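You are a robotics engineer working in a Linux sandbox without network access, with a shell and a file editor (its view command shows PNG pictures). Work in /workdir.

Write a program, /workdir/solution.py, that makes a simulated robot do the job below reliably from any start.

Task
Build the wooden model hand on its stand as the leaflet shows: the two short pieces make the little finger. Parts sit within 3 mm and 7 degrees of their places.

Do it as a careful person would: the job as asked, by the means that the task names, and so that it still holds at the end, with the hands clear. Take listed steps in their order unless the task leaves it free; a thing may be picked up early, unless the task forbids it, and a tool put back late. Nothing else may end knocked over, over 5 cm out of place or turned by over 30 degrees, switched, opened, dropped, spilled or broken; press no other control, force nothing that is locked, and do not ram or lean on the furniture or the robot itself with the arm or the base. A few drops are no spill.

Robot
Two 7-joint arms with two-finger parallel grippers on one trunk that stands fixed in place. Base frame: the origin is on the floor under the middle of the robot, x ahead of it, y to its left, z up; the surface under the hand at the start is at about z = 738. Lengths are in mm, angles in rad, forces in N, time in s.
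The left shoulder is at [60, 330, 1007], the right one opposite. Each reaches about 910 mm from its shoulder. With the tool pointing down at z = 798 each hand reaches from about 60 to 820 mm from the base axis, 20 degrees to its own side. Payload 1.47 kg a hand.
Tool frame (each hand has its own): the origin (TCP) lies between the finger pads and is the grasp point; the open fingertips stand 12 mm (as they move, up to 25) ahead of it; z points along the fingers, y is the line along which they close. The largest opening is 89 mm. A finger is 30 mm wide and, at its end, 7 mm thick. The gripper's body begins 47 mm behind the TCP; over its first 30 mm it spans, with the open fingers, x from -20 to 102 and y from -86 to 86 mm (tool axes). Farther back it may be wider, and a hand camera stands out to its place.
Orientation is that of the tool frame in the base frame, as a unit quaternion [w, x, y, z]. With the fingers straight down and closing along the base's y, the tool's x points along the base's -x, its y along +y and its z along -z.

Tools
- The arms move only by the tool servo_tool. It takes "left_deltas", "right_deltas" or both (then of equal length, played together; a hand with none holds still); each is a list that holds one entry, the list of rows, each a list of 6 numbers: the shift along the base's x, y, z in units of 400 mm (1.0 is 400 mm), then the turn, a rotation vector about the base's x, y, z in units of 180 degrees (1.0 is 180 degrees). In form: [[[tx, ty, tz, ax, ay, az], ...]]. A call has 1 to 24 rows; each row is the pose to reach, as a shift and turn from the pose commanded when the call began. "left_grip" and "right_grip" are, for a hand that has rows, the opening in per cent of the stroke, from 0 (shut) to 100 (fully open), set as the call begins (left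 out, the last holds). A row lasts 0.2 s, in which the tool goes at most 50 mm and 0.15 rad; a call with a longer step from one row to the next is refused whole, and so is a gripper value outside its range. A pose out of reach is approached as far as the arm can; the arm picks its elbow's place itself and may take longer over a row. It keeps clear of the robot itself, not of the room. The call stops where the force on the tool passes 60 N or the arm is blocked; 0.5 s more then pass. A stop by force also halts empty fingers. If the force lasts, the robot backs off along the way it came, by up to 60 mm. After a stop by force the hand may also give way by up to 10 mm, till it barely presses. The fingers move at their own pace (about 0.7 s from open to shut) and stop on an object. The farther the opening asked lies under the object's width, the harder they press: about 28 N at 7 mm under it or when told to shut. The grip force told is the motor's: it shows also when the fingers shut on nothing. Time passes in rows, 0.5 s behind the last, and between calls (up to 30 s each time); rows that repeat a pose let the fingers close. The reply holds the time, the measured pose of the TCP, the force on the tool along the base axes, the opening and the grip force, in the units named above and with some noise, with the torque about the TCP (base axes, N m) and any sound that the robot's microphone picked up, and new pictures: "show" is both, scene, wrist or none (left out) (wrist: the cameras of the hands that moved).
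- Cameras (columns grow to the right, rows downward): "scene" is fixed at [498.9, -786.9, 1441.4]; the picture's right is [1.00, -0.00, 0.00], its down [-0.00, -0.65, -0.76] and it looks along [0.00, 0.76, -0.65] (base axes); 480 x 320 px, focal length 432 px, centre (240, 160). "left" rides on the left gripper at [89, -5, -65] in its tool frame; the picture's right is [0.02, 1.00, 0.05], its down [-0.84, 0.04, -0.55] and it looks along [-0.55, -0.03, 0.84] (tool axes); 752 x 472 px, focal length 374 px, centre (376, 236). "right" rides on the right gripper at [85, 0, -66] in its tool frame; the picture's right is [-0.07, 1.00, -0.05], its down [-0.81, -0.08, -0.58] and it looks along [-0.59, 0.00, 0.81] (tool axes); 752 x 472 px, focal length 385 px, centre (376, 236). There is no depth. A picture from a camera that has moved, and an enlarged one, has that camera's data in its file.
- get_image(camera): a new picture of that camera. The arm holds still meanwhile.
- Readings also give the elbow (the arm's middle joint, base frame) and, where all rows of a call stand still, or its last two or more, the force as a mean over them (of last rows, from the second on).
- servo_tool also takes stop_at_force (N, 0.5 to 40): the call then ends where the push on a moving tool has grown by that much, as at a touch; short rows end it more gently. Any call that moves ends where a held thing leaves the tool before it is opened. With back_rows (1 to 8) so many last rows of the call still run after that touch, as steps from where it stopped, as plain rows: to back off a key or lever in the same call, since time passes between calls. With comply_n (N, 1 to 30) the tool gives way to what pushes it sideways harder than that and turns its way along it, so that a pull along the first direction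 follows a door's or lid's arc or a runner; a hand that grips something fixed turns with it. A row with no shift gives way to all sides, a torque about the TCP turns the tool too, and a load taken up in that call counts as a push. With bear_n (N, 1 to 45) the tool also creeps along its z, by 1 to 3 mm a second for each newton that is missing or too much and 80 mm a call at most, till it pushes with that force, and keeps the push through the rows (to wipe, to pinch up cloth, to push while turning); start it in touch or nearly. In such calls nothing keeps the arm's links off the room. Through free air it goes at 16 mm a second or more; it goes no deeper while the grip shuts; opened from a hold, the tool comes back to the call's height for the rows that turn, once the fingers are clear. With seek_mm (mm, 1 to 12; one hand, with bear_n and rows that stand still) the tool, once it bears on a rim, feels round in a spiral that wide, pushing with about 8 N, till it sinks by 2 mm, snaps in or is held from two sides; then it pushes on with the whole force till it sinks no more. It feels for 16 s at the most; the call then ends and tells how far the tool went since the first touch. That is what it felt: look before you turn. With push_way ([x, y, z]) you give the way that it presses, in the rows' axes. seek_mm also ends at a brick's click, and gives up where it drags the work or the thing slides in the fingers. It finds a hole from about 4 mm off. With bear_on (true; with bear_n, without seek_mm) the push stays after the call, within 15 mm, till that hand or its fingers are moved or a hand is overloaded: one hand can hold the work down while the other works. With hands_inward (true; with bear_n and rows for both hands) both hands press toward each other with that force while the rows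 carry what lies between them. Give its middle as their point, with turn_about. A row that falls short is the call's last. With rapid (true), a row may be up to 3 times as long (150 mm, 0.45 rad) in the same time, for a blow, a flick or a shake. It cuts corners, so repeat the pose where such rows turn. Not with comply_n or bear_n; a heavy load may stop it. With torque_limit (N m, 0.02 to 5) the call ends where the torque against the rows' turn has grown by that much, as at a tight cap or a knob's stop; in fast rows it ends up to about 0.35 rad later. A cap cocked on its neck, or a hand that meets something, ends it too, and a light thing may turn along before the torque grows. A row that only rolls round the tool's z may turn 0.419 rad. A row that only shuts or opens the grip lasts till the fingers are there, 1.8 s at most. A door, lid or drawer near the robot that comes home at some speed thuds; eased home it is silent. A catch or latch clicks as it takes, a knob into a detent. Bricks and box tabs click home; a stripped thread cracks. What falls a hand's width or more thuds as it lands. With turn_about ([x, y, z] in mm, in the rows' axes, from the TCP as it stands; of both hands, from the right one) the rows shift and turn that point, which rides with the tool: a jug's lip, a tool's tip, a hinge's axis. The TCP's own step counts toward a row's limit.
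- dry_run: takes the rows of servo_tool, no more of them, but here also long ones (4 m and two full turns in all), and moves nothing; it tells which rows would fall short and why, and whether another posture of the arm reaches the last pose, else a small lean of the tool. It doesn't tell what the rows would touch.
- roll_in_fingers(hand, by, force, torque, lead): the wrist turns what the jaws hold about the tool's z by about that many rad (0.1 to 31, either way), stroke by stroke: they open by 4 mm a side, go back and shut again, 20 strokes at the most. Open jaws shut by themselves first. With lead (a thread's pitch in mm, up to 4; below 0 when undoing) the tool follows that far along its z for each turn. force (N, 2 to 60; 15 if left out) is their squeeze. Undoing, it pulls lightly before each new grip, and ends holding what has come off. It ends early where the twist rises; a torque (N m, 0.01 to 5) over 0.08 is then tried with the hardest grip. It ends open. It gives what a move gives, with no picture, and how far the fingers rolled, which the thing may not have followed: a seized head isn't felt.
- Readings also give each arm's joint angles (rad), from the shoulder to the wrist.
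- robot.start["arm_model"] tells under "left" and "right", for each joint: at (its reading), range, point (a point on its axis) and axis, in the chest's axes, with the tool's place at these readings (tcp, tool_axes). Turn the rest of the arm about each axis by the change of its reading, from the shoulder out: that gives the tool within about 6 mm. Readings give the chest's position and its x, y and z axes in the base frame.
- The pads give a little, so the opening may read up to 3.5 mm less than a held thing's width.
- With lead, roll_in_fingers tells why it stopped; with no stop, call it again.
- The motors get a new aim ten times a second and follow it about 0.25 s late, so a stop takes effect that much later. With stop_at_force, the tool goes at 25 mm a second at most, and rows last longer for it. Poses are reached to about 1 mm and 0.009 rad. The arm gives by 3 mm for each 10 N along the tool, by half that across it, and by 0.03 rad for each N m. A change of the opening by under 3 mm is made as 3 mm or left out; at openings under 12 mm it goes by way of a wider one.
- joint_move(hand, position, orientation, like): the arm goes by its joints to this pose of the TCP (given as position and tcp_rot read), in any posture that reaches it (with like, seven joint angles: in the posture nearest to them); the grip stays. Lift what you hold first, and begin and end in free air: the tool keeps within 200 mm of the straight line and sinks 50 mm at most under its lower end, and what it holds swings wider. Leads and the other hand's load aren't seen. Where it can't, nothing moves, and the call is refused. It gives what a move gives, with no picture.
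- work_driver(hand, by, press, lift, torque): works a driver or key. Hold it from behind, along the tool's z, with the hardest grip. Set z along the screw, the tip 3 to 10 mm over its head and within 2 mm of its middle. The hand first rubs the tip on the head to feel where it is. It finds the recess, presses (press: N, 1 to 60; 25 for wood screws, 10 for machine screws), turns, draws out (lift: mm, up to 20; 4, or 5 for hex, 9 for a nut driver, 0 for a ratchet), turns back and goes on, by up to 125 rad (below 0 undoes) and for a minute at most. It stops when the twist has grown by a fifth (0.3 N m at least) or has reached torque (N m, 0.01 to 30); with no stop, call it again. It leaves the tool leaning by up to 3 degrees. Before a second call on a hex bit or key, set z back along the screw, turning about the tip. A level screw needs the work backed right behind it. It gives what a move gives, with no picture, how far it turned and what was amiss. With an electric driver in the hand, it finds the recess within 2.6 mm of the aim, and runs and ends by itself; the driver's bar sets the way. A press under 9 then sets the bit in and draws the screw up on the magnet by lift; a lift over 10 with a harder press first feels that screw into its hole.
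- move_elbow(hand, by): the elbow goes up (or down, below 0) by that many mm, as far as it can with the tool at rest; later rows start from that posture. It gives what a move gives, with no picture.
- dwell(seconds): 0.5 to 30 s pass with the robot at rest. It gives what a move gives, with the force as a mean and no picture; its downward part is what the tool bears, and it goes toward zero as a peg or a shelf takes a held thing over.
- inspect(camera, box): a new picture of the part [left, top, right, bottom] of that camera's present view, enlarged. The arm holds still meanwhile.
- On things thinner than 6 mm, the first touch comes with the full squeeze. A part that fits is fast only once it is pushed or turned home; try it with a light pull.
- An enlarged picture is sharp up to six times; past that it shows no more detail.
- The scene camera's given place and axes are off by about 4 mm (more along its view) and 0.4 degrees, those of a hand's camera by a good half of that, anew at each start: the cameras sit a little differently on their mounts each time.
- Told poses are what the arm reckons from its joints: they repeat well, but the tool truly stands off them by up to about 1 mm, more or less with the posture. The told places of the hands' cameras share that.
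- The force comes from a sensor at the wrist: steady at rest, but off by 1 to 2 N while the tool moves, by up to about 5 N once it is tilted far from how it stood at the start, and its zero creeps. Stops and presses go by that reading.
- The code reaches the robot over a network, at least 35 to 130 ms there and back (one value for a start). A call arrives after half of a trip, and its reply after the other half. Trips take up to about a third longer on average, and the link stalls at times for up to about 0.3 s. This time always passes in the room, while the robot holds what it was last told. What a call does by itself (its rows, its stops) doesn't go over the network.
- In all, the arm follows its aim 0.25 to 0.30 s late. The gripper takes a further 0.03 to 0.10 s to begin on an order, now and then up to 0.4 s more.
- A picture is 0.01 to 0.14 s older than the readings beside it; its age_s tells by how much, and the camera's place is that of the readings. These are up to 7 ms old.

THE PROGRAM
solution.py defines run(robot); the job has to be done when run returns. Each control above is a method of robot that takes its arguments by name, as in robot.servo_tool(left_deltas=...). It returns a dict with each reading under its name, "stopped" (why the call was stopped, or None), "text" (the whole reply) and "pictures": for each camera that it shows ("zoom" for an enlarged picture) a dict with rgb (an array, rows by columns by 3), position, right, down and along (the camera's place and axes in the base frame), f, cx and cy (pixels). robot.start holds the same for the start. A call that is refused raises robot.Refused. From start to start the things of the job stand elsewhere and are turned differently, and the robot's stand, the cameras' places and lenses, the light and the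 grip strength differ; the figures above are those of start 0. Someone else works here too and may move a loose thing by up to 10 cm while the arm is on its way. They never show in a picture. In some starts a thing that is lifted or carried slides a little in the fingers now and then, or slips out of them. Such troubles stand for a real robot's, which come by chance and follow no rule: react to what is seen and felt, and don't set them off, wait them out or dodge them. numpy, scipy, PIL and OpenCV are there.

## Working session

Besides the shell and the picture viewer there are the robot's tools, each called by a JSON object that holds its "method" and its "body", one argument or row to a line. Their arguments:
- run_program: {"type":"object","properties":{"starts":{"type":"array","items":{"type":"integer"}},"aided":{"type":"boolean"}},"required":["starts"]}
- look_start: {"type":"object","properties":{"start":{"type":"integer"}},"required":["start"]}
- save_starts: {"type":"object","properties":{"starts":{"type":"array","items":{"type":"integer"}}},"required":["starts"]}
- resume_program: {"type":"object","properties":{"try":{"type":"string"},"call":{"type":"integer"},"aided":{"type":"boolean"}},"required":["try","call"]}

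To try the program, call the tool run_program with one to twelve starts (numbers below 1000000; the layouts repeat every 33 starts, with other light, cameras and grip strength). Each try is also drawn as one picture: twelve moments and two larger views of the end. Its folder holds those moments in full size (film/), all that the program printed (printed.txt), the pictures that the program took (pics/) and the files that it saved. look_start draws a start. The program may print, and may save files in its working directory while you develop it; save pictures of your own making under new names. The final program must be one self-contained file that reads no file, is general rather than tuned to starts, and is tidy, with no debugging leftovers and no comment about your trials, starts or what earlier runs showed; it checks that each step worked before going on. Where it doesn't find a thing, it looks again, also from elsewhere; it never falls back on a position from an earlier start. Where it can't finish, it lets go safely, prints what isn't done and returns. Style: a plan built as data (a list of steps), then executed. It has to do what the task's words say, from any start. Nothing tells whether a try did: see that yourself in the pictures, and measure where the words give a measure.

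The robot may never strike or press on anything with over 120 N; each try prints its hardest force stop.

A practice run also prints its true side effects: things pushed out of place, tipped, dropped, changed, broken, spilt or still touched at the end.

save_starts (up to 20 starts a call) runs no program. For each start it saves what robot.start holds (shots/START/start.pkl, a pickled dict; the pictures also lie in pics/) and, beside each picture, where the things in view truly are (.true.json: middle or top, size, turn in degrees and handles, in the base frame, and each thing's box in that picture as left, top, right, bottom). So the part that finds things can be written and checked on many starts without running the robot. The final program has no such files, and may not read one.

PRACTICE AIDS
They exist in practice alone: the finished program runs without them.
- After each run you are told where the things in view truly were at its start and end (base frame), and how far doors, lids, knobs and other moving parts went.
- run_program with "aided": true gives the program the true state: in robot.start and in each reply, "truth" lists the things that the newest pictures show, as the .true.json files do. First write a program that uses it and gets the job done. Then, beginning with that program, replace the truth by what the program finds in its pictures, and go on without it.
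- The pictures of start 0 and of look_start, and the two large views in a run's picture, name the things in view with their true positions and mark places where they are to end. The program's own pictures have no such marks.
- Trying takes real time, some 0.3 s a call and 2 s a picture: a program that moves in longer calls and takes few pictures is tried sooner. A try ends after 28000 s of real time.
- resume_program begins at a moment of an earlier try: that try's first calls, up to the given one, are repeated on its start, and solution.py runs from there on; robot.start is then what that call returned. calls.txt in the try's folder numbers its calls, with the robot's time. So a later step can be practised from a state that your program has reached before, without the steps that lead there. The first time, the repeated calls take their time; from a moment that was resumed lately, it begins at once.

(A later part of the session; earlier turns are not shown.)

View /workdir/dev/sheet.png

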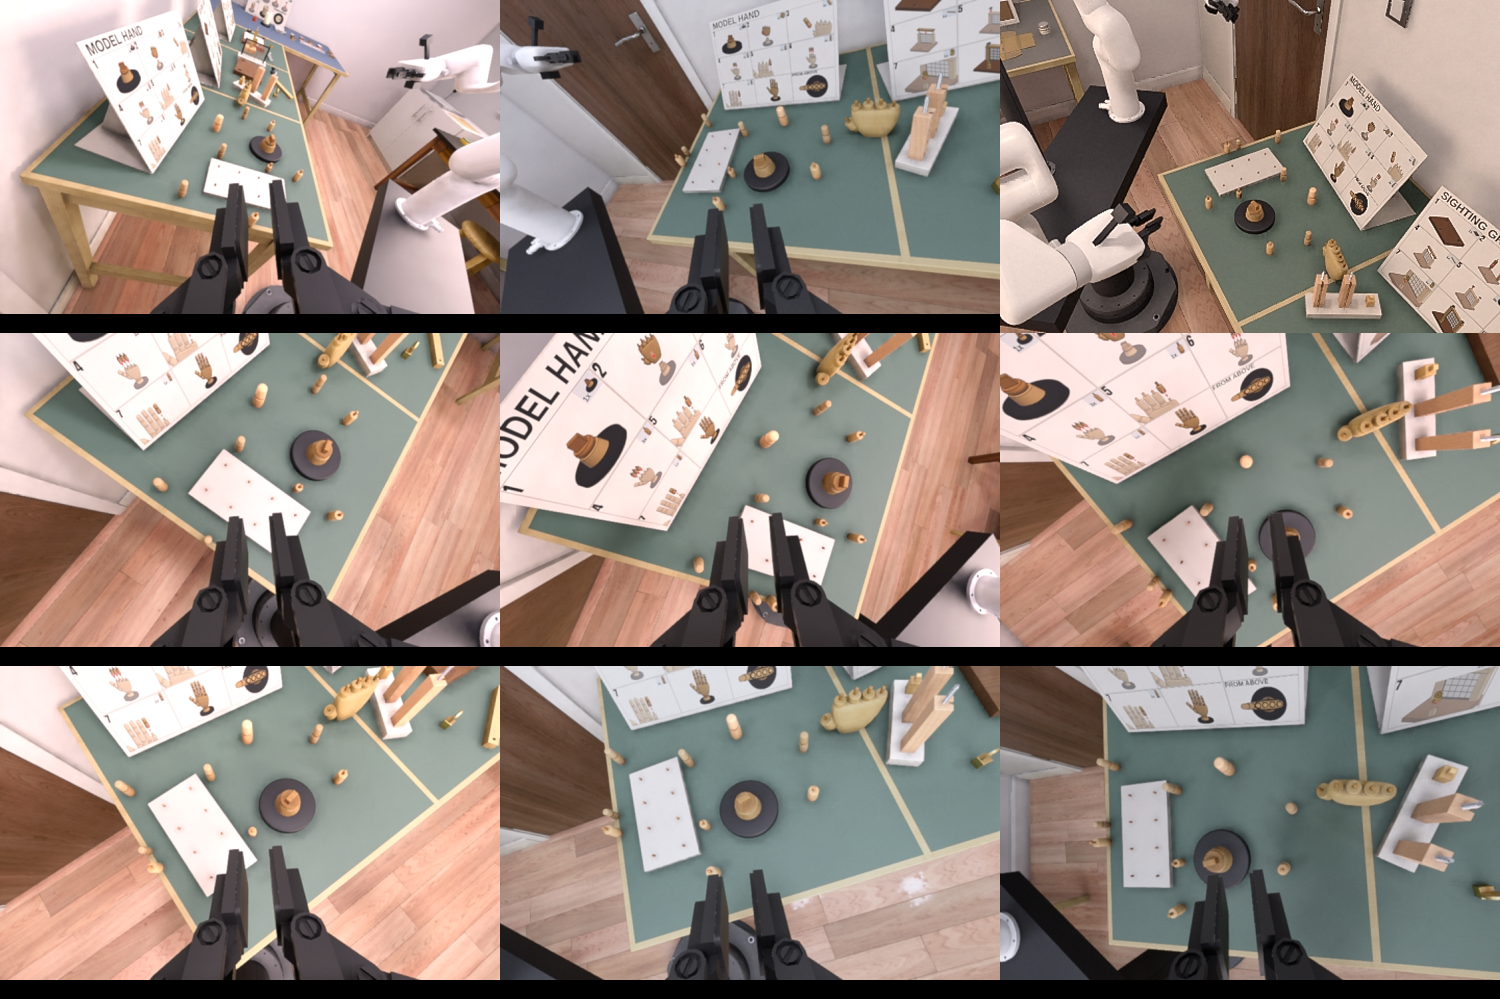

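{"method": "run_program", "body": {
  "starts": [135,136,137,138,139,140,141,142,143,144],
  "aided": true
}}

```text
start 135: the program ran to its end; ended at 36 s after 27 calls; force stops 0; side effects: none; picture: runs/012_start135/film.png
truly, at the start (base frame, mm): wrist stand middle [626.0, -78.0, 767.0], turned 95.0 degrees; wooden palm middle [816.0, -179.0, 782.0], turned -96.0 degrees; long finger joint middle [574.0, 128.0, 771.0], turned 175.0 degrees; long fingertip middle [635.0, 336.0, 744.0], turned -155.0 degrees; long finger joint middle [552.0, 10.0, 759.0], turned 167.0 degrees; long fingertip middle [471.0, -34.0, 760.0], turned -100.0 degrees; long finger joint middle [517.0, 46.0, 771.0], turned -50.0 degrees; long fingertip middle [517.0, -12.0, 760.0], turned 1.0 degrees; short finger joint middle [638.0, 139.0, 754.0], turned -15.0 degrees; short fingertip middle [699.0, 88.0, 754.0], turned 124.0 degrees; thick thumb middle [712.0, 12.0, 764.0], turned 29.0 degrees; peg board middle [520.0, 102.0, 746.0], turned -46.0 degrees; peep sight middle [800.0, -332.0, 759.0], turned 22.0 degrees
truly, at the end (base frame, mm): wrist stand middle [626.0, -78.0, 767.0], turned 95.0 degrees; wooden palm middle [816.0, -179.0, 782.0], turned -96.0 degrees; long finger joint middle [574.0, 128.0, 771.0], turned 175.0 degrees; long fingertip middle [635.0, 336.0, 744.0], turned -155.0 degrees; long finger joint middle [552.0, 10.0, 759.0], turned 167.0 degrees; long fingertip middle [471.0, -34.0, 760.0], turned -100.0 degrees; long finger joint middle [517.0, 46.0, 771.0], turned -50.0 degrees; long fingertip middle [517.0, -12.0, 760.0], turned 1.0 degrees; short finger joint middle [638.0, 139.0, 754.0], turned -15.0 degrees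; short fingertip middle [699.0, 88.0, 754.0], turned 124.0 degrees; thick thumb middle [712.0, 12.0, 764.0], turned 29.0 degrees; door lever middle [649.0, 734.0, 1017.0], turned to -0.0 degrees (shut 0.0, open 40.0)
truly, parts that move: door lever turns from 0 (shut) to 40 (open) degrees: -0 at the start, -0 to -0 on the way, -0 at the end; light switch rocker turns from -7 (shut) to 7 (open) degrees: 7 at the start, 7 to 7 on the way, 7 at the end

start 136: the program ran to its end; ended at 36 s after 28 calls; force stops 0; side effects: none; picture: runs/012_start136/film.png
truly, at the start (base frame, mm): wrist stand middle [587.0, -46.0, 762.0], turned -64.0 degrees; wooden palm middle [705.0, -323.0, 778.0], turned -169.0 degrees; long finger joint middle [473.0, -10.0, 755.0], turned -165.0 degrees; long fingertip middle [428.0, 96.0, 767.0], turned 26.0 degrees; long finger joint middle [663.0, -190.0, 755.0], turned -18.0 degrees; long fingertip middle [499.0, -47.0, 756.0], turned -65.0 degrees; long finger joint middle [638.0, -127.0, 755.0], turned 128.0 degrees; long fingertip middle [381.0, 76.0, 756.0], turned 18.0 degrees; short finger joint middle [752.0, -140.0, 749.0], turned 169.0 degrees; short fingertip middle [510.0, -189.0, 749.0], turned 81.0 degrees; thick thumb middle [415.0, -57.0, 759.0], turned -172.0 degrees; peg board middle [515.0, 116.0, 741.0], turned -48.0 degrees; grooved post middle [762.0, -396.0, 815.0], turned -63.0 degrees; peep sight middle [688.0, -488.0, 753.0], turned -87.0 degrees; grooved post middle [817.0, -368.0, 815.0], turned -63.0 degrees
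truly, at the end (base frame, mm): wrist stand middle [587.0, -46.0, 762.0], turned -64.0 degrees; wooden palm middle [705.0, -323.0, 778.0], turned -169.0 degrees; long finger joint middle [473.0, -10.0, 755.0], turned -165.0 degrees; long fingertip middle [428.0, 96.0, 767.0], turned 26.0 degrees; long finger joint middle [663.0, -190.0, 755.0], turned -18.0 degrees; long fingertip middle [499.0, -47.0, 756.0], turned -65.0 degrees; long finger joint middle [638.0, -127.0, 755.0], turned 128.0 degrees; long fingertip middle [381.0, 76.0, 756.0], turned 18.0 degrees; short finger joint middle [752.0, -140.0, 749.0], turned 169.0 degrees; short fingertip middle [510.0, -189.0, 749.0], turned 81.0 degrees; thick thumb middle [415.0, -57.0, 759.0], turned -172.0 degrees; door lever middle [722.0, 668.0, 1013.0], turned to -0.0 degrees (shut 0.0, open 40.0); peep sight middle [688.0, -488.0, 753.0], turned -87.0 degrees; grooved post middle [762.0, -396.0, 815.0], turned -63.0 degrees
truly, parts that move: door lever turns from 0 (shut) to 40 (open) degrees: -0 at the start, -0 to -0 on the way, -0 at the end

start 137: the program ran to its end; ended at 41 s after 28 calls; force stops 0; side effects: none; picture: runs/012_start137/film.png
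truly, at the start (base frame, mm): wrist stand middle [769.0, 13.0, 769.0], turned -52.0 degrees; wooden palm middle [614.0, -113.0, 786.0], turned 153.0 degrees; long finger joint middle [503.0, 190.0, 762.0], turned -150.0 degrees; long fingertip middle [440.0, 126.0, 763.0], turned -80.0 degrees; long finger joint middle [676.0, -28.0, 762.0], turned -23.0 degrees; long fingertip middle [570.0, 276.0, 763.0], turned -29.0 degrees; long finger joint middle [667.0, 222.0, 762.0], turned 49.0 degrees; long fingertip middle [753.0, 146.0, 763.0], turned 144.0 degrees; short finger joint middle [585.0, 170.0, 768.0], turned -123.0 degrees; short fingertip middle [611.0, 297.0, 756.0], turned -100.0 degrees; thick thumb middle [669.0, -179.0, 766.0], turned 14.0 degrees; peg board middle [549.0, 100.0, 748.0], turned -51.0 degrees
truly, at the end (base frame, mm): wrist stand middle [769.0, 13.0, 769.0], turned -52.0 degrees; wooden palm middle [614.0, -113.0, 786.0], turned 153.0 degrees; long finger joint middle [503.0, 190.0, 762.0], turned -150.0 degrees; long fingertip middle [440.0, 126.0, 763.0], turned -80.0 degrees; long finger joint middle [676.0, -28.0, 762.0], turned -23.0 degrees; long fingertip middle [570.0, 276.0, 763.0], turned -29.0 degrees; long finger joint middle [667.0, 222.0, 762.0], turned 49.0 degrees; long fingertip middle [753.0, 146.0, 763.0], turned 144.0 degrees; short finger joint middle [585.0, 170.0, 768.0], turned -123.0 degrees; short fingertip middle [611.0, 297.0, 756.0], turned -100.0 degrees; thick thumb middle [669.0, -179.0, 766.0], turned 14.0 degrees; door lever middle [618.0, 753.0, 1019.0], turned to -0.0 degrees (shut 0.0, open 40.0)
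truly, parts that move: door lever turns from 0 (shut) to 40 (open) degrees: -0 at the start, -0 to -0 on the way, -0 at the end

start 138: the program ran to its end; ended at 40 s after 28 calls; force stops 0; side effects: none; picture: runs/012_start138/film.png
truly, at the start (base frame, mm): wrist stand middle [613.0, 169.0, 781.0], turned -23.0 degrees; wooden palm middle [755.0, -26.0, 797.0], turned 89.0 degrees; long finger joint middle [757.0, 183.0, 773.0], turned -163.0 degrees; long fingertip middle [474.0, 115.0, 774.0], turned -109.0 degrees; long finger joint middle [631.0, 326.0, 773.0], turned -109.0 degrees; long fingertip middle [424.0, 173.0, 774.0], turned -21.0 degrees; long finger joint middle [724.0, 143.0, 773.0], turned -99.0 degrees; long fingertip middle [761.0, 238.0, 774.0], turned 47.0 degrees; short finger joint middle [367.0, 144.0, 767.0], turned 27.0 degrees; short fingertip middle [470.0, 370.0, 768.0], turned 101.0 degrees; thick thumb middle [792.0, 129.0, 778.0], turned 84.0 degrees; peg board middle [495.0, 275.0, 759.0], turned -51.0 degrees; leaflet middle [792.0, 413.0, 886.0], turned -25.0 degrees
truly, at the end (base frame, mm): wrist stand middle [613.0, 169.0, 781.0], turned -23.0 degrees; wooden palm middle [755.0, -26.0, 797.0], turned 89.0 degrees; long finger joint middle [757.0, 183.0, 773.0], turned -163.0 degrees; long fingertip middle [474.0, 115.0, 774.0], turned -109.0 degrees; long finger joint middle [631.0, 326.0, 773.0], turned -109.0 degrees; long fingertip middle [424.0, 173.0, 774.0], turned -21.0 degrees; long finger joint middle [724.0, 143.0, 773.0], turned -99.0 degrees; long fingertip middle [761.0, 238.0, 774.0], turned 47.0 degrees; short finger joint middle [367.0, 144.0, 767.0], turned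 27.0 degrees; short fingertip middle [470.0, 370.0, 768.0], turned 101.0 degrees; thick thumb middle [792.0, 129.0, 778.0], turned 84.0 degrees; peg board middle [495.0, 275.0, 759.0], turned -51.0 degrees; leaflet middle [792.0, 413.0, 886.0], turned -25.0 degrees; door lever middle [463.0, 890.0, 1030.0], turned to -0.0 degrees (shut 0.0, open 40.0)
truly, parts that move: door lever turns from 0 (shut) to 40 (open) degrees: -0 at the start, -0 to -0 on the way, -0 at the end

start 139: the program ran to its end; ended at 39 s after 28 calls; force stops 0; side effects: none; picture: runs/012_start139/film.png
truly, at the start (base frame, mm): wrist stand middle [624.0, 70.0, 768.0], turned -33.0 degrees; wooden palm middle [842.0, 26.0, 783.0], turned -50.0 degrees; long finger joint middle [487.0, -44.0, 761.0], turned 115.0 degrees; long fingertip middle [478.0, 36.0, 762.0], turned 167.0 degrees; long finger joint middle [463.0, 170.0, 772.0], turned 98.0 degrees; long fingertip middle [584.0, -26.0, 762.0], turned 20.0 degrees; long finger joint middle [648.0, -28.0, 761.0], turned 34.0 degrees; long fingertip middle [722.0, 102.0, 762.0], turned -125.0 degrees; short finger joint middle [526.0, -91.0, 755.0], turned -5.0 degrees; short fingertip middle [541.0, 270.0, 756.0], turned 176.0 degrees; thick thumb middle [769.0, -183.0, 765.0], turned -19.0 degrees; peg board middle [418.0, 131.0, 747.0], turned -29.0 degrees; peep sight middle [868.0, -287.0, 759.0], turned 35.0 degrees; grooved post middle [904.0, -193.0, 821.0], turned -8.0 degrees; grooved post middle [913.0, -132.0, 821.0], turned -8.0 degrees
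truly, at the end (base frame, mm): wrist stand middle [624.0, 70.0, 768.0], turned -33.0 degrees; wooden palm middle [842.0, 26.0, 783.0], turned -50.0 degrees; long finger joint middle [487.0, -44.0, 761.0], turned 115.0 degrees; long fingertip middle [478.0, 36.0, 762.0], turned 167.0 degrees; long finger joint middle [463.0, 170.0, 772.0], turned 98.0 degrees; long fingertip middle [584.0, -26.0, 762.0], turned 20.0 degrees; long finger joint middle [648.0, -28.0, 761.0], turned 34.0 degrees; long fingertip middle [722.0, 102.0, 762.0], turned -125.0 degrees; short finger joint middle [526.0, -91.0, 755.0], turned -5.0 degrees; short fingertip middle [541.0, 270.0, 756.0], turned 176.0 degrees; thick thumb middle [769.0, -183.0, 765.0], turned -19.0 degrees; door lever middle [461.0, 784.0, 1019.0], turned to -0.0 degrees (shut 0.0, open 40.0)
truly, parts that move: door lever turns from 0 (shut) to 40 (open) degrees: -0 at the start, -0 to -0 on the way, -0 at the end

start 140: the program ran to its end; ended at 36 s after 27 calls; force stops 0; side effects: none; picture: runs/012_start140/film.png
truly, at the start (base frame, mm): wrist stand middle [660.0, -107.0, 774.0], turned -62.0 degrees; wooden palm middle [756.0, -295.0, 790.0], turned 5.0 degrees; long finger joint middle [506.0, -30.0, 767.0], turned 146.0 degrees; long fingertip middle [538.0, -108.0, 768.0], turned -131.0 degrees; long finger joint middle [440.0, -141.0, 767.0], turned -160.0 degrees; long fingertip middle [600.0, -180.0, 768.0], turned 32.0 degrees; long finger joint middle [514.0, 69.0, 778.0], turned -161.0 degrees; long fingertip middle [520.0, 140.0, 768.0], turned 106.0 degrees; short finger joint middle [578.0, 175.0, 762.0], turned 87.0 degrees; short fingertip middle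 [552.0, -289.0, 762.0], turned 166.0 degrees; thick thumb middle [607.0, -234.0, 771.0], turned 155.0 degrees; peg board middle [448.0, 22.0, 754.0], turned -46.0 degrees; leaflet middle [809.0, 134.0, 876.0], turned -54.0 degrees; peep sight middle [700.0, -444.0, 766.0], turned 22.0 degrees
truly, at the end (base frame, mm): wrist stand middle [660.0, -107.0, 774.0], turned -62.0 degrees; wooden palm middle [756.0, -295.0, 790.0], turned 5.0 degrees; long finger joint middle [506.0, -30.0, 767.0], turned 146.0 degrees; long fingertip middle [538.0, -108.0, 768.0], turned -131.0 degrees; long finger joint middle [440.0, -141.0, 767.0], turned -160.0 degrees; long fingertip middle [600.0, -180.0, 768.0], turned 32.0 degrees; long finger joint middle [514.0, 69.0, 778.0], turned -161.0 degrees; long fingertip middle [520.0, 140.0, 768.0], turned 106.0 degrees; short finger joint middle [578.0, 175.0, 762.0], turned 87.0 degrees; short fingertip middle [552.0, -289.0, 762.0], turned 166.0 degrees; thick thumb middle [607.0, -234.0, 771.0], turned 155.0 degrees; door lever middle [664.0, 654.0, 1026.0], turned to -0.0 degrees (shut 0.0, open 40.0); peep sight middle [700.0, -444.0, 766.0], turned 22.0 degrees
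truly, parts that move: door lever turns from 0 (shut) to 40 (open) degrees: -0 at the start, -0 to -0 on the way, -0 at the end

start 141: the program ran to its end; ended at 32 s after 24 calls; force stops 0; side effects: none; picture: runs/012_start141/film.png
truly, at the start (base frame, mm): wrist stand middle [596.0, 461.0, 764.0], turned -105.0 degrees; wooden palm middle [732.0, 466.0, 781.0], turned 78.0 degrees; long finger joint middle [328.0, 505.0, 756.0], turned 178.0 degrees; long fingertip middle [429.0, 485.0, 770.0], turned 46.0 degrees; long finger joint middle [552.0, 256.0, 756.0], turned 117.0 degrees; long fingertip middle [616.0, 353.0, 757.0], turned -175.0 degrees; long finger joint middle [357.0, 276.0, 756.0], turned 15.0 degrees; long fingertip middle [311.0, 472.0, 757.0], turned 121.0 degrees; short finger joint middle [478.0, 334.0, 750.0], turned -77.0 degrees; short fingertip middle [434.0, 352.0, 739.0], turned -115.0 degrees; thick thumb middle [819.0, 514.0, 761.0], turned 135.0 degrees; peg board middle [375.0, 439.0, 742.0], turned -23.0 degrees; leaflet middle [571.0, 683.0, 867.0], turned -10.0 degrees
truly, at the end (base frame, mm): wrist stand middle [596.0, 461.0, 764.0], turned -105.0 degrees; wooden palm middle [732.0, 466.0, 781.0], turned 78.0 degrees; long finger joint middle [328.0, 505.0, 756.0], turned 178.0 degrees; long fingertip middle [429.0, 485.0, 770.0], turned 46.0 degrees; long finger joint middle [552.0, 256.0, 756.0], turned 117.0 degrees; long fingertip middle [616.0, 353.0, 757.0], turned -175.0 degrees; long finger joint middle [357.0, 276.0, 756.0], turned 15.0 degrees; long fingertip middle [311.0, 472.0, 757.0], turned 121.0 degrees; short finger joint middle [478.0, 334.0, 750.0], turned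 -77.0 degrees; short fingertip middle [434.0, 352.0, 739.0], turned -115.0 degrees; thick thumb middle [819.0, 514.0, 761.0], turned 135.0 degrees; peg board middle [375.0, 439.0, 742.0], turned -23.0 degrees; leaflet middle [571.0, 683.0, 867.0], turned -10.0 degrees; light switch rocker middle [488.0, 874.0, 1185.0], turned to 7.0 degrees (shut -7.0, open 7.0)
truly, parts that move: light switch rocker turns from -7 (shut) to 7 (open) degrees: 7 at the start, 7 to 7 on the way, 7 at the end

start 142: the program ran to its end; ended at 37 s after 27 calls; force stops 0; side effects: none; picture: runs/012_start142/film.png
truly, at the start (base frame, mm): wrist stand middle [620.0, 113.0, 775.0], turned -38.0 degrees; wooden palm middle [686.0, 24.0, 791.0], turned -139.0 degrees; long finger joint middle [589.0, -50.0, 768.0], turned -7.0 degrees; long fingertip middle [549.0, 79.0, 768.0], turned 16.0 degrees; long finger joint middle [484.0, 249.0, 779.0], turned -156.0 degrees; long fingertip middle [570.0, 273.0, 768.0], turned -105.0 degrees; long finger joint middle [502.0, 65.0, 768.0], turned 76.0 degrees; long fingertip middle [798.0, 123.0, 768.0], turned -126.0 degrees; short finger joint middle [506.0, 189.0, 773.0], turned 18.0 degrees; short fingertip middle [458.0, 21.0, 762.0], turned 54.0 degrees; thick thumb middle [556.0, -92.0, 772.0], turned 78.0 degrees; peg board middle [480.0, 249.0, 754.0], turned -28.0 degrees; leaflet middle [812.0, 338.0, 874.0], turned -38.0 degrees; peep sight middle [757.0, -276.0, 767.0], turned -66.0 degrees; grooved post middle [837.0, -143.0, 827.0], turned -53.0 degrees
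truly, at the end (base frame, mm): wrist stand middle [620.0, 113.0, 775.0], turned -38.0 degrees; wooden palm middle [686.0, 24.0, 791.0], turned -139.0 degrees; long finger joint middle [589.0, -50.0, 768.0], turned -7.0 degrees; long fingertip middle [549.0, 79.0, 768.0], turned 16.0 degrees; long finger joint middle [484.0, 249.0, 779.0], turned -156.0 degrees; long fingertip middle [570.0, 273.0, 768.0], turned -105.0 degrees; long finger joint middle [502.0, 65.0, 768.0], turned 76.0 degrees; long fingertip middle [798.0, 123.0, 768.0], turned -126.0 degrees; short finger joint middle [506.0, 189.0, 773.0], turned 18.0 degrees; short fingertip middle [458.0, 21.0, 762.0], turned 54.0 degrees; thick thumb middle [556.0, -92.0, 772.0], turned 78.0 degrees; peg board middle [480.0, 249.0, 754.0], turned -28.0 degrees; door lever middle [531.0, 849.0, 1025.0], turned to -0.0 degrees (shut 0.0, open 40.0)
truly, parts that move: door lever turns from 0 (shut) to 40 (open) degrees: -0 at the start, -0 to -0 on the way, -0 at the end

start 143: the program ran to its end; ended at 37 s after 26 calls; force stops 0; side effects: none; picture: runs/012_start143/film.png
truly, at the start (base frame, mm): wrist stand middle [631.0, -46.0, 780.0], turned -119.0 degrees; wooden palm middle [785.0, -271.0, 796.0], turned 24.0 degrees; long finger joint middle [710.0, -136.0, 773.0], turned 30.0 degrees; long fingertip middle [600.0, -162.0, 774.0], turned -116.0 degrees; long finger joint middle [479.0, 17.0, 784.0], turned -162.0 degrees; long fingertip middle [529.0, 162.0, 774.0], turned 171.0 degrees; long finger joint middle [476.0, -138.0, 773.0], turned -97.0 degrees; long fingertip middle [401.0, 73.0, 774.0], turned -127.0 degrees; short finger joint middle [530.0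, 16.0, 778.0], turned 13.0 degrees; short fingertip middle [597.0, -237.0, 767.0], turned 113.0 degrees; thick thumb middle [701.0, -181.0, 777.0], turned 135.0 degrees; peg board middle [524.0, 35.0, 759.0], turned -58.0 degrees
truly, at the end (base frame, mm): wrist stand middle [631.0, -46.0, 780.0], turned -119.0 degrees; wooden palm middle [785.0, -271.0, 796.0], turned 24.0 degrees; long finger joint middle [710.0, -136.0, 773.0], turned 30.0 degrees; long fingertip middle [600.0, -162.0, 774.0], turned -116.0 degrees; long finger joint middle [479.0, 17.0, 784.0], turned -162.0 degrees; long fingertip middle [529.0, 162.0, 774.0], turned 171.0 degrees; long finger joint middle [476.0, -138.0, 773.0], turned -97.0 degrees; long fingertip middle [401.0, 73.0, 774.0], turned -127.0 degrees; short finger joint middle [530.0, 16.0, 778.0], turned 13.0 degrees; short fingertip middle [597.0, -237.0, 767.0], turned 113.0 degrees; thick thumb middle [701.0, -181.0, 777.0], turned 135.0 degrees; door lever middle [674.0, 666.0, 1031.0], turned to -0.0 degrees (shut 0.0, open 40.0); peep sight middle [726.0, -490.0, 772.0], turned -39.0 degrees
truly, parts that move: door lever turns from 0 (shut) to 40 (open) degrees: -0 at the start, -0 to -0 on the way, -0 at the end

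start 144: the program ran to its end; ended at 38 s after 30 calls; force stops 0; side effects: none; picture: runs/012_start144/film.png
truly, at the start (base frame, mm): wrist stand middle [361.0, -129.0, 768.0], turned -70.0 degrees; wooden palm middle [545.0, -34.0, 783.0], turned -133.0 degrees; long finger joint middle [502.0, 188.0, 760.0], turned 111.0 degrees; long fingertip middle [620.0, 77.0, 745.0], turned -77.0 degrees; long finger joint middle [411.0, 71.0, 772.0], turned 162.0 degrees; long fingertip middle [368.0, 90.0, 761.0], turned 119.0 degrees; long finger joint middle [369.0, -24.0, 760.0], turned -32.0 degrees; long fingertip middle [327.0, 91.0, 761.0], turned 72.0 degrees; short finger joint middle [506.0, 106.0, 766.0], turned -59.0 degrees; short fingertip middle [511.0, -112.0, 755.0], turned 139.0 degrees; thick thumb middle [504.0, -159.0, 765.0], turned 136.0 degrees; peg board middle [492.0, 83.0, 747.0], turned -81.0 degrees; grooved post middle [463.0, -382.0, 820.0], turned -110.0 degrees; grooved post middle [521.0, -403.0, 820.0], turned -110.0 degrees
truly, at the end (base frame, mm): wrist stand middle [361.0, -129.0, 768.0], turned -70.0 degrees; wooden palm middle [545.0, -34.0, 783.0], turned -133.0 degrees; long finger joint middle [502.0, 188.0, 760.0], turned 111.0 degrees; long fingertip middle [620.0, 77.0, 745.0], turned -77.0 degrees; long finger joint middle [411.0, 71.0, 772.0], turned 162.0 degrees; long fingertip middle [368.0, 90.0, 761.0], turned 119.0 degrees; long finger joint middle [369.0, -24.0, 760.0], turned -32.0 degrees; long fingertip middle [327.0, 91.0, 761.0], turned 72.0 degrees; short finger joint middle [506.0, 106.0, 766.0], turned -59.0 degrees; short fingertip middle [511.0, -112.0, 755.0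], turned 139.0 degrees; thick thumb middle [504.0, -159.0, 765.0], turned 136.0 degrees; grooved post middle [463.0, -382.0, 820.0], turned -110.0 degrees; grooved post middle [521.0, -403.0, 820.0], turned -110.0 degrees; peep sight middle [360.0, -457.0, 758.0], turned -70.0 degrees; post holder middle [521.0, -403.0, 748.0], turned -110.0 degrees; sight stem middle [579.0, -424.0, 769.0], turned -110.0 degrees
```

{"method": "run_program", "body": {
  "starts": [145,146,147,148,149,150,151,152,153,154],
  "aided": true
}}

```text
start 145: the program ran to its end; ended at 39 s after 27 calls; force stops 0; side effects: none; picture: runs/013_start145/film.png
truly, at the start (base frame, mm): wrist stand middle [687.0, -68.0, 778.0], turned -103.0 degrees; wooden palm middle [653.0, -279.0, 795.0], turned 115.0 degrees; long finger joint middle [643.0, -163.0, 770.0], turned 134.0 degrees; long fingertip middle [509.0, -74.0, 771.0], turned -44.0 degrees; long finger joint middle [506.0, -14.0, 770.0], turned -24.0 degrees; long fingertip middle [528.0, 84.0, 784.0], turned 141.0 degrees; long finger joint middle [441.0, 28.0, 770.0], turned 147.0 degrees; long fingertip middle [597.0, -114.0, 771.0], turned 120.0 degrees; short finger joint middle [605.0, 214.0, 776.0], turned 163.0 degrees; short fingertip middle [559.0, 246.0, 764.0], turned 50.0 degrees; thick thumb middle [488.0, -120.0, 775.0], turned 62.0 degrees; peep sight middle [673.0, -382.0, 766.0], turned 25.0 degrees; peg board middle [538.0, 135.0, 755.0], turned -53.0 degrees
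truly, at the end (base frame, mm): wrist stand middle [687.0, -68.0, 778.0], turned -103.0 degrees; wooden palm middle [653.0, -279.0, 795.0], turned 115.0 degrees; long finger joint middle [643.0, -163.0, 770.0], turned 134.0 degrees; long fingertip middle [509.0, -74.0, 771.0], turned -44.0 degrees; long finger joint middle [506.0, -14.0, 770.0], turned -24.0 degrees; long fingertip middle [528.0, 84.0, 784.0], turned 141.0 degrees; long finger joint middle [441.0, 28.0, 770.0], turned 147.0 degrees; long fingertip middle [597.0, -114.0, 771.0], turned 120.0 degrees; short finger joint middle [605.0, 214.0, 776.0], turned 163.0 degrees; short fingertip middle [559.0, 246.0, 764.0], turned 50.0 degrees; thick thumb middle [488.0, -120.0, 775.0], turned 62.0 degrees; peep sight middle [673.0, -382.0, 766.0], turned 25.0 degrees; door lever middle [745.0, 718.0, 1026.0], turned to -0.0 degrees (shut 0.0, open 40.0)
truly, parts that move: door lever turns from 0 (shut) to 40 (open) degrees: -0 at the start, -0 to -0 on the way, -0 at the end; light switch rocker turns from -7 (shut) to 7 (open) degrees: 7 at the start, 7 to 7 on the way, 7 at the end

start 146: the program ran to its end; ended at 40 s after 26 calls; force stops 0; side effects: none; picture: runs/013_start146/film.png
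truly, at the start (base frame, mm): wrist stand middle [602.0, -104.0, 778.0], turned -65.0 degrees; wooden palm middle [531.0, -272.0, 795.0], turned 2.0 degrees; long finger joint middle [392.0, 8.0, 770.0], turned -159.0 degrees; long fingertip middle [450.0, -155.0, 771.0], turned -20.0 degrees; long finger joint middle [703.0, -178.0, 770.0], turned 9.0 degrees; long fingertip middle [436.0, 41.0, 771.0], turned -13.0 degrees; long finger joint middle [343.0, -5.0, 770.0], turned 68.0 degrees; long fingertip middle [500.0, -102.0, 771.0], turned -18.0 degrees; short finger joint middle [699.0, -254.0, 763.0], turned 117.0 degrees; short fingertip middle [642.0, -364.0, 764.0], turned 22.0 degrees; thick thumb middle [553.0, -29.0, 787.0], turned -162.0 degrees; grooved post middle [727.0, -427.0, 827.0], turned -95.0 degrees; peg board middle [527.0, 7.0, 755.0], turned -56.0 degrees; grooved post middle [789.0, -433.0, 827.0], turned -95.0 degrees; peep sight middle [754.0, -527.0, 766.0], turned -53.0 degrees; post holder middle [789.0, -433.0, 755.0], turned -95.0 degrees
truly, at the end (base frame, mm): wrist stand middle [602.0, -104.0, 778.0], turned -65.0 degrees; wooden palm middle [531.0, -272.0, 795.0], turned 2.0 degrees; long finger joint middle [392.0, 8.0, 770.0], turned -159.0 degrees; long fingertip middle [450.0, -155.0, 771.0], turned -20.0 degrees; long finger joint middle [703.0, -178.0, 770.0], turned 9.0 degrees; long fingertip middle [436.0, 41.0, 771.0], turned -13.0 degrees; long finger joint middle [343.0, -5.0, 770.0], turned 68.0 degrees; long fingertip middle [500.0, -102.0, 771.0], turned -18.0 degrees; short finger joint middle [699.0, -254.0, 763.0], turned 117.0 degrees; short fingertip middle [642.0, -364.0, 764.0], turned 22.0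 degrees; thick thumb middle [553.0, -29.0, 787.0], turned -162.0 degrees; door lever middle [717.0, 604.0, 1025.0], turned to -0.0 degrees (shut 0.0, open 40.0); grooved post middle [727.0, -427.0, 827.0], turned -95.0 degrees; door middle [557.0, 844.0, 1004.0], turned to 0.0 degrees (shut 0.0, open 100.0); grooved post middle [789.0, -433.0, 827.0], turned -95.0 degrees
truly, parts that move: door lever turns from 0 (shut) to 40 (open) degrees: -0 at the start, -0 to -0 on the way, -0 at the end; door turns from 0 (shut) to 100 (open) degrees: 0 at the start, 0 to 0 on the way, 0 at the end; light switch rocker turns from -7 (shut) to 7 (open) degrees: 7 at the start, 7 to 7 on the way, 7 at the end

start 147: the program ran to its end; ended at 39 s after 27 calls; force stops 0; side effects: none; picture: runs/013_start147/film.png
truly, at the start (base frame, mm): wrist stand middle [621.0, -79.0, 775.0], turned 69.0 degrees; wooden palm middle [705.0, -276.0, 791.0], turned -118.0 degrees; long finger joint middle [520.0, -234.0, 767.0], turned -59.0 degrees; long fingertip middle [528.0, -28.0, 768.0], turned 122.0 degrees; long finger joint middle [476.0, -83.0, 767.0], turned 152.0 degrees; long fingertip middle [367.0, 11.0, 768.0], turned 140.0 degrees; long finger joint middle [695.0, 16.0, 767.0], turned 38.0 degrees; long fingertip middle [407.0, 54.0, 768.0], turned -133.0 degrees; short finger joint middle [584.0, 221.0, 761.0], turned -101.0 degrees; short fingertip middle [440.0, -46.0, 761.0], turned 42.0 degrees; thick thumb middle [713.0, -64.0, 771.0], turned 173.0 degrees; peg board middle [524.0, 94.0, 753.0], turned 114.0 degrees; peep sight middle [691.0, -463.0, 764.0], turned -64.0 degrees; grooved post middle [800.0, -376.0, 825.0],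 turned -78.0 degrees; grooved post middle [860.0, -363.0, 825.0], turned -78.0 degrees; post holder middle [860.0, -363.0, 753.0], turned -78.0 degrees
truly, at the end (base frame, mm): wrist stand middle [621.0, -79.0, 775.0], turned 69.0 degrees; wooden palm middle [705.0, -276.0, 791.0], turned -118.0 degrees; long finger joint middle [520.0, -234.0, 767.0], turned -59.0 degrees; long fingertip middle [528.0, -28.0, 768.0], turned 122.0 degrees; long finger joint middle [476.0, -83.0, 767.0], turned 152.0 degrees; long fingertip middle [367.0, 11.0, 768.0], turned 140.0 degrees; long finger joint middle [695.0, 16.0, 767.0], turned 38.0 degrees; long fingertip middle [407.0, 54.0, 768.0], turned -133.0 degrees; short finger joint middle [584.0, 221.0, 761.0], turned -101.0 degrees; short fingertip middle [440.0, -46.0, 761.0], turned 42.0 degrees; thick thumb middle [713.0, -64.0, 771.0], turned 173.0 degrees; door lever middle [746.0, 670.0, 1024.0], turned to -0.0 degrees (shut 0.0, open 40.0); peep sight middle [691.0, -463.0, 764.0], turned -64.0 degrees
truly, parts that move: door lever turns from 0 (shut) to 40 (open) degrees: -0 at the start, -0 to -0 on the way, -0 at the end; light switch rocker turns from -7 (shut) to 7 (open) degrees: 7 at the start, 7 to 7 on the way, 7 at the end

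start 148: the program ran to its end; ended at 42 s after 29 calls; force stops 0; side effects: none; picture: runs/013_start148/film.png
truly, at the start (base frame, mm): wrist stand middle [710.0, 64.0, 775.0], turned 67.0 degrees; wooden palm middle [862.0, -56.0, 790.0], turned 37.0 degrees; long finger joint middle [481.0, 149.0, 779.0], turned -98.0 degrees; long fingertip middle [498.0, -31.0, 769.0], turned -5.0 degrees; long finger joint middle [580.0, 118.0, 768.0], turned 6.0 degrees; long fingertip middle [445.0, 42.0, 769.0], turned -164.0 degrees; long finger joint middle [656.0, 226.0, 768.0], turned 98.0 degrees; long fingertip middle [568.0, -84.0, 769.0], turned 126.0 degrees; short finger joint middle [616.0, 93.0, 762.0], turned 76.0 degrees; short fingertip middle [462.0, 233.0, 762.0], turned 174.0 degrees; thick thumb middle [661.0, -50.0, 772.0], turned 48.0 degrees; peg board middle [524.0, 171.0, 754.0], turned -23.0 degrees; leaflet middle [767.0, 339.0, 871.0], turned -31.0 degrees
truly, at the end (base frame, mm): wrist stand middle [710.0, 64.0, 775.0], turned 67.0 degrees; wooden palm middle [862.0, -56.0, 790.0], turned 37.0 degrees; long finger joint middle [481.0, 149.0, 779.0], turned -98.0 degrees; long fingertip middle [498.0, -31.0, 769.0], turned -5.0 degrees; long finger joint middle [580.0, 118.0, 768.0], turned 6.0 degrees; long fingertip middle [445.0, 42.0, 769.0], turned -164.0 degrees; long finger joint middle [656.0, 226.0, 768.0], turned 98.0 degrees; long fingertip middle [568.0, -84.0, 769.0], turned 126.0 degrees; short finger joint middle [616.0, 93.0, 762.0], turned 76.0 degrees; short fingertip middle [462.0, 233.0, 762.0], turned 174.0 degrees; thick thumb middle [661.0, -50.0, 772.0], turned 48.0 degrees; door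 lever middle [440.0, 773.0, 1026.0], turned to -0.0 degrees (shut 0.0, open 40.0); leaflet middle [767.0, 339.0, 871.0], turned -31.0 degrees; peg board middle [524.0, 171.0, 754.0], turned -23.0 degrees
truly, parts that move: door lever turns from 0 (shut) to 40 (open) degrees: -0 at the start, -0 to -0 on the way, -0 at the end

start 149: the program ran to its end; ended at 36 s after 26 calls; force stops 0; side effects: none; picture: runs/013_start149/film.png
truly, at the start (base frame, mm): wrist stand middle [602.0, -4.0, 771.0], turned -58.0 degrees; wooden palm middle [678.0, -247.0, 787.0], turned 40.0 degrees; long finger joint middle [679.0, 197.0, 763.0], turned -70.0 degrees; long fingertip middle [708.0, -154.0, 764.0], turned 154.0 degrees; long finger joint middle [501.0, 13.0, 763.0], turned -102.0 degrees; long fingertip middle [755.0, 143.0, 764.0], turned -55.0 degrees; long finger joint middle [753.0, 107.0, 763.0], turned 168.0 degrees; long fingertip middle [545.0, 204.0, 764.0], turned -28.0 degrees; short finger joint middle [506.0, -196.0, 757.0], turned -137.0 degrees; short fingertip middle [456.0, 52.0, 758.0], turned -126.0 degrees; thick thumb middle [572.0, -160.0, 768.0], turned 57.0 degrees; grooved post middle [564.0, -298.0, 822.0], turned -145.0 degrees; grooved post middle [600.0, -349.0, 822.0], turned -145.0 degrees; peg board middle [564.0, 138.0, 749.0], turned -91.0 degrees; peep sight middle [515.0, -378.0, 763.0], turned -21.0 degrees; post holder middle [600.0, -349.0, 750.0], turned -145.0 degrees
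truly, at the end (base frame, mm): wrist stand middle [602.0, -4.0, 771.0], turned -58.0 degrees; wooden palm middle [678.0, -247.0, 787.0], turned 40.0 degrees; long finger joint middle [679.0, 197.0, 763.0], turned -70.0 degrees; long fingertip middle [708.0, -154.0, 764.0], turned 154.0 degrees; long finger joint middle [501.0, 13.0, 763.0], turned -102.0 degrees; long fingertip middle [755.0, 143.0, 764.0], turned -55.0 degrees; long finger joint middle [753.0, 107.0, 763.0], turned 168.0 degrees; long fingertip middle [545.0, 204.0, 764.0], turned -28.0 degrees; short finger joint middle [506.0, -196.0, 757.0], turned -137.0 degrees; short fingertip middle [456.0, 52.0, 758.0], turned -126.0 degrees; thick thumb middle [572.0, -160.0, 768.0], turned 57.0 degrees; grooved post middle [564.0, -298.0, 822.0], turned -145.0 degrees; grooved post middle [600.0, -349.0, 822.0], turned -145.0 degrees; peep sight middle [515.0, -378.0, 763.0], turned -21.0 degrees; sight stem middle [636.0, -400.0, 771.0], turned -145.0 degrees; post holder middle [600.0, -349.0, 750.0], turned -145.0 degrees

start 150: the program ran to its end; ended at 40 s after 28 calls; force stops 0; side effects: none; picture: runs/013_start150/film.png
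truly, at the start (base frame, mm): wrist stand middle [516.0, -198.0, 765.0], turned -163.0 degrees; wooden palm middle [651.0, -295.0, 780.0], turned 174.0 degrees; long finger joint middle [325.0, -12.0, 757.0], turned -136.0 degrees; long fingertip middle [552.0, 217.0, 758.0], turned 87.0 degrees; long finger joint middle [387.0, -125.0, 757.0], turned -75.0 degrees; long fingertip middle [365.0, -83.0, 758.0], turned -46.0 degrees; long finger joint middle [316.0, 91.0, 757.0], turned -65.0 degrees; long fingertip middle [276.0, 49.0, 758.0], turned -24.0 degrees; short finger joint middle [497.0, -18.0, 752.0], turned -176.0 degrees; short fingertip middle [455.0, -243.0, 752.0], turned 96.0 degrees; thick thumb middle [671.0, -72.0, 762.0], turned 28.0 degrees; peg board middle [465.0, 70.0, 744.0], turned -66.0 degrees; grooved post middle [632.0, -371.0, 817.0], turned -101.0 degrees; grooved post middle [693.0, -382.0, 817.0], turned -101.0 degrees; post holder middle [693.0, -382.0, 745.0], turned -101.0 degrees; peep sight middle [693.0, -450.0, 758.0], turned -71.0 degrees
truly, at the end (base frame, mm): wrist stand middle [516.0, -198.0, 765.0], turned -163.0 degrees; wooden palm middle [651.0, -295.0, 780.0], turned 174.0 degrees; long finger joint middle [325.0, -12.0, 757.0], turned -136.0 degrees; long fingertip middle [552.0, 217.0, 758.0], turned 87.0 degrees; long finger joint middle [387.0, -125.0, 757.0], turned -75.0 degrees; long fingertip middle [365.0, -83.0, 758.0], turned -46.0 degrees; long finger joint middle [316.0, 91.0, 757.0], turned -65.0 degrees; long fingertip middle [276.0, 49.0, 758.0], turned -24.0 degrees; short finger joint middle [497.0, -18.0, 752.0], turned -176.0 degrees; short fingertip middle [455.0, -243.0, 752.0],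 turned 96.0 degrees; thick thumb middle [671.0, -72.0, 762.0], turned 28.0 degrees; grooved post middle [632.0, -371.0, 817.0], turned -101.0 degrees; grooved post middle [693.0, -382.0, 817.0], turned -101.0 degrees; peep sight middle [693.0, -450.0, 758.0], turned -71.0 degrees; post holder middle [693.0, -382.0, 745.0], turned -101.0 degrees

start 151: the program ran to its end; ended at 38 s after 27 calls; force stops 0; side effects: none; picture: runs/013_start151/film.png
truly, at the start (base frame, mm): wrist stand middle [710.0, -211.0, 772.0], turned 105.0 degrees; wooden palm middle [861.0, -277.0, 787.0], turned -130.0 degrees; long finger joint middle [643.0, 160.0, 765.0], turned -50.0 degrees; long fingertip middle [538.0, 116.0, 766.0], turned 137.0 degrees; long finger joint middle [682.0, -2.0, 765.0], turned 137.0 degrees; long fingertip middle [582.0, -196.0, 766.0], turned -114.0 degrees; long finger joint middle [537.0, -210.0, 765.0], turned 130.0 degrees; long fingertip middle [569.0, 128.0, 766.0], turned -167.0 degrees; short finger joint middle [524.0, -264.0, 760.0], turned 138.0 degrees; short fingertip middle [424.0, -175.0, 760.0], turned 97.0 degrees; thick thumb middle [728.0, -21.0, 769.0], turned 158.0 degrees; peg board middle [484.0, -74.0, 752.0], turned -26.0 degrees; leaflet middle [881.0, 32.0, 873.0], turned -53.0 degrees
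truly, at the end (base frame, mm): wrist stand middle [710.0, -211.0, 772.0], turned 105.0 degrees; wooden palm middle [861.0, -277.0, 787.0], turned -130.0 degrees; long finger joint middle [643.0, 160.0, 765.0], turned -50.0 degrees; long fingertip middle [538.0, 116.0, 766.0], turned 137.0 degrees; long finger joint middle [682.0, -2.0, 765.0], turned 137.0 degrees; long fingertip middle [582.0, -196.0, 766.0], turned -114.0 degrees; long finger joint middle [537.0, -210.0, 765.0], turned 130.0 degrees; long fingertip middle [569.0, 128.0, 766.0], turned -167.0 degrees; short finger joint middle [524.0, -264.0, 760.0], turned 138.0 degrees; short fingertip middle [424.0, -175.0, 760.0], turned 97.0 degrees; thick thumb middle [728.0, -21.0, 769.0], turned 158.0 degrees; door lever middle [722.0, 608.0, 1024.0], turned to -0.0 degrees (shut 0.0, open 40.0); grooved post middle [749.0, -452.0, 826.0], turned -66.0 degrees; door middle [557.0, 845.0, 1002.0], turned to 0.0 degrees (shut 0.0, open 100.0)
truly, parts that move: door lever turns from 0 (shut) to 40 (open) degrees: -0 at the start, -0 to -0 on the way, -0 at the end; door turns from 0 (shut) to 100 (open) degrees: 0 at the start, 0 to 0 on the way, 0 at the end

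start 152: the program ran to its end; ended at 38 s after 27 calls; force stops 0; side effects: none; picture: runs/013_start152/film.png
truly, at the start (base frame, mm): wrist stand middle [606.0, 148.0, 760.0], turned -53.0 degrees; wooden palm middle [688.0, 24.0, 776.0], turned -117.0 degrees; long finger joint middle [575.0, -22.0, 753.0], turned -59.0 degrees; long fingertip middle [532.0, 252.0, 754.0], turned -13.0 degrees; long finger joint middle [661.0, 254.0, 753.0], turned -155.0 degrees; long fingertip middle [470.0, 136.0, 754.0], turned 143.0 degrees; long finger joint middle [280.0, 208.0, 753.0], turned -40.0 degrees; long fingertip middle [425.0, 87.0, 754.0], turned -3.0 degrees; short finger joint middle [692.0, 133.0, 747.0], turned -102.0 degrees; short fingertip middle [397.0, 247.0, 759.0], turned -177.0 degrees; thick thumb middle [733.0, 214.0, 757.0], turned 74.0 degrees; peg board middle [416.0, 241.0, 739.0], turned -28.0 degrees
truly, at the end (base frame, mm): wrist stand middle [606.0, 148.0, 760.0], turned -53.0 degrees; wooden palm middle [688.0, 24.0, 776.0], turned -117.0 degrees; long finger joint middle [575.0, -22.0, 753.0], turned -59.0 degrees; long fingertip middle [532.0, 252.0, 754.0], turned -13.0 degrees; long finger joint middle [661.0, 254.0, 753.0], turned -155.0 degrees; long fingertip middle [470.0, 136.0, 754.0], turned 143.0 degrees; long finger joint middle [280.0, 208.0, 753.0], turned -40.0 degrees; long fingertip middle [425.0, 87.0, 754.0], turned -3.0 degrees; short finger joint middle [692.0, 133.0, 747.0], turned -102.0 degrees; short fingertip middle [397.0, 247.0, 759.0], turned -177.0 degrees; thick thumb middle [733.0, 214.0, 757.0], turned 74.0 degrees; light switch rocker middle [689.0, 640.0,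 1183.0], turned to 7.0 degrees (shut -7.0, open 7.0); peg board middle [416.0, 241.0, 739.0], turned -28.0 degrees; door lever middle [355.0, 883.0, 1011.0], turned to -0.0 degrees (shut 0.0, open 40.0)
truly, parts that move: door lever turns from 0 (shut) to 40 (open) degrees: -0 at the start, -0 to -0 on the way, -0 at the end; light switch rocker turns from -7 (shut) to 7 (open) degrees: 7 at the start, 7 to 7 on the way, 7 at the end

start 153: the program ran to its end; ended at 38 s after 29 calls; force stops 0; side effects: none; picture: runs/013_start153/film.png
truly, at the start (base frame, mm): wrist stand middle [653.0, 139.0, 767.0], turned 156.0 degrees; wooden palm middle [514.0, 8.0, 783.0], turned -2.0 degrees; long finger joint middle [359.0, 42.0, 771.0], turned -152.0 degrees; long fingertip middle [386.0, 36.0, 772.0], turned 148.0 degrees; long finger joint middle [629.0, 29.0, 760.0], turned 127.0 degrees; long fingertip middle [554.0, 242.0, 761.0], turned -3.0 degrees; long finger joint middle [418.0, 40.0, 760.0], turned -21.0 degrees; long fingertip middle [415.0, 363.0, 761.0], turned 111.0 degrees; short finger joint middle [278.0, 119.0, 754.0], turned -129.0 degrees; short fingertip middle [388.0, 327.0, 755.0], turned 32.0 degrees; thick thumb middle [595.0, 219.0, 764.0], turned -81.0 degrees; peg board middle [399.0, 128.0, 747.0], turned -35.0 degrees; peep sight middle [769.0, -231.0, 758.0], turned 22.0 degrees; leaflet middle [697.0, 341.0, 878.0], turned -33.0 degrees; grooved post middle [853.0, -95.0, 820.0], turned 16.0 degrees; sight stem middle [836.0, -35.0, 769.0], turned 16.0 degrees
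truly, at the end (base frame, mm): wrist stand middle [653.0, 139.0, 767.0], turned 156.0 degrees; wooden palm middle [514.0, 8.0, 783.0], turned -2.0 degrees; long finger joint middle [359.0, 42.0, 771.0], turned -152.0 degrees; long fingertip middle [386.0, 36.0, 772.0], turned 148.0 degrees; long finger joint middle [629.0, 29.0, 760.0], turned 127.0 degrees; long fingertip middle [554.0, 242.0, 761.0], turned -3.0 degrees; long finger joint middle [418.0, 40.0, 760.0], turned -21.0 degrees; long fingertip middle [415.0, 363.0, 761.0], turned 111.0 degrees; short finger joint middle [278.0, 119.0, 754.0], turned -129.0 degrees; short fingertip middle [388.0, 327.0, 755.0], turned 32.0 degrees; thick thumb middle [595.0, 219.0, 764.0], turned -81.0 degrees; light switch rocker middle [701.0, 556.0, 1190.0], turned to 7.0 degrees (shut -7.0, open 7.0); door lever middle [387.0, 824.0, 1018.0], turned to -0.0 degrees (shut 0.0, open 40.0); leaflet middle [697.0, 341.0, 878.0], turned -33.0 degrees
truly, parts that move: light switch rocker turns from -7 (shut) to 7 (open) degrees: 7 at the start, 7 to 7 on the way, 7 at the end; door lever turns from 0 (shut) to 40 (open) degrees: -0 at the start, -0 to -0 on the way, -0 at the end

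start 154: the program ran to its end; ended at 37 s after 28 calls; force stops 0; side effects: none; picture: runs/013_start154/film.png
truly, at the start (base frame, mm): wrist stand middle [650.0, 63.0, 776.0], turned -8.0 degrees; wooden palm middle [783.0, -6.0, 794.0], turned 106.0 degrees; long finger joint middle [468.0, -23.0, 768.0], turned -123.0 degrees; long fingertip middle [531.0, -38.0, 769.0], turned 70.0 degrees; long finger joint middle [509.0, 62.0, 768.0], turned 51.0 degrees; long fingertip middle [600.0, -99.0, 769.0], turned -128.0 degrees; long finger joint middle [407.0, -3.0, 768.0], turned -65.0 degrees; long fingertip middle [680.0, -64.0, 769.0], turned 135.0 degrees; short finger joint middle [653.0, -115.0, 762.0], turned -81.0 degrees; short fingertip middle [387.0, 91.0, 762.0], turned -44.0 degrees; thick thumb middle [539.0, -108.0, 773.0], turned 59.0 degrees; peg board middle [497.0, 205.0, 753.0], turned -50.0 degrees; peep sight middle [764.0, -301.0, 767.0], turned -6.0 degrees
truly, at the end (base frame, mm): wrist stand middle [650.0, 63.0, 776.0], turned -8.0 degrees; wooden palm middle [783.0, -6.0, 794.0], turned 106.0 degrees; long finger joint middle [468.0, -23.0, 768.0], turned -123.0 degrees; long fingertip middle [531.0, -38.0, 769.0], turned 70.0 degrees; long finger joint middle [509.0, 62.0, 768.0], turned 51.0 degrees; long fingertip middle [600.0, -99.0, 769.0], turned -128.0 degrees; long finger joint middle [407.0, -3.0, 768.0], turned -65.0 degrees; long fingertip middle [680.0, -64.0, 769.0], turned 135.0 degrees; short finger joint middle [653.0, -115.0, 762.0], turned -81.0 degrees; short fingertip middle [387.0, 91.0, 762.0], turned -44.0 degrees; thick thumb middle [539.0, -108.0, 773.0], turned 59.0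 degrees; door lever middle [569.0, 782.0, 1024.0], turned to -0.0 degrees (shut 0.0, open 40.0); peg board middle [497.0, 205.0, 753.0], turned -50.0 degrees; light switch rocker middle [832.0, 463.0, 1196.0], turned to 7.0 degrees (shut -7.0, open 7.0)
truly, parts that move: door lever turns from 0 (shut) to 40 (open) degrees: -0 at the start, -0 to -0 on the way, -0 at the end; light switch rocker turns from -7 (shut) to 7 (open) degrees: 7 at the start, 7 to 7 on the way, 7 at the end
```

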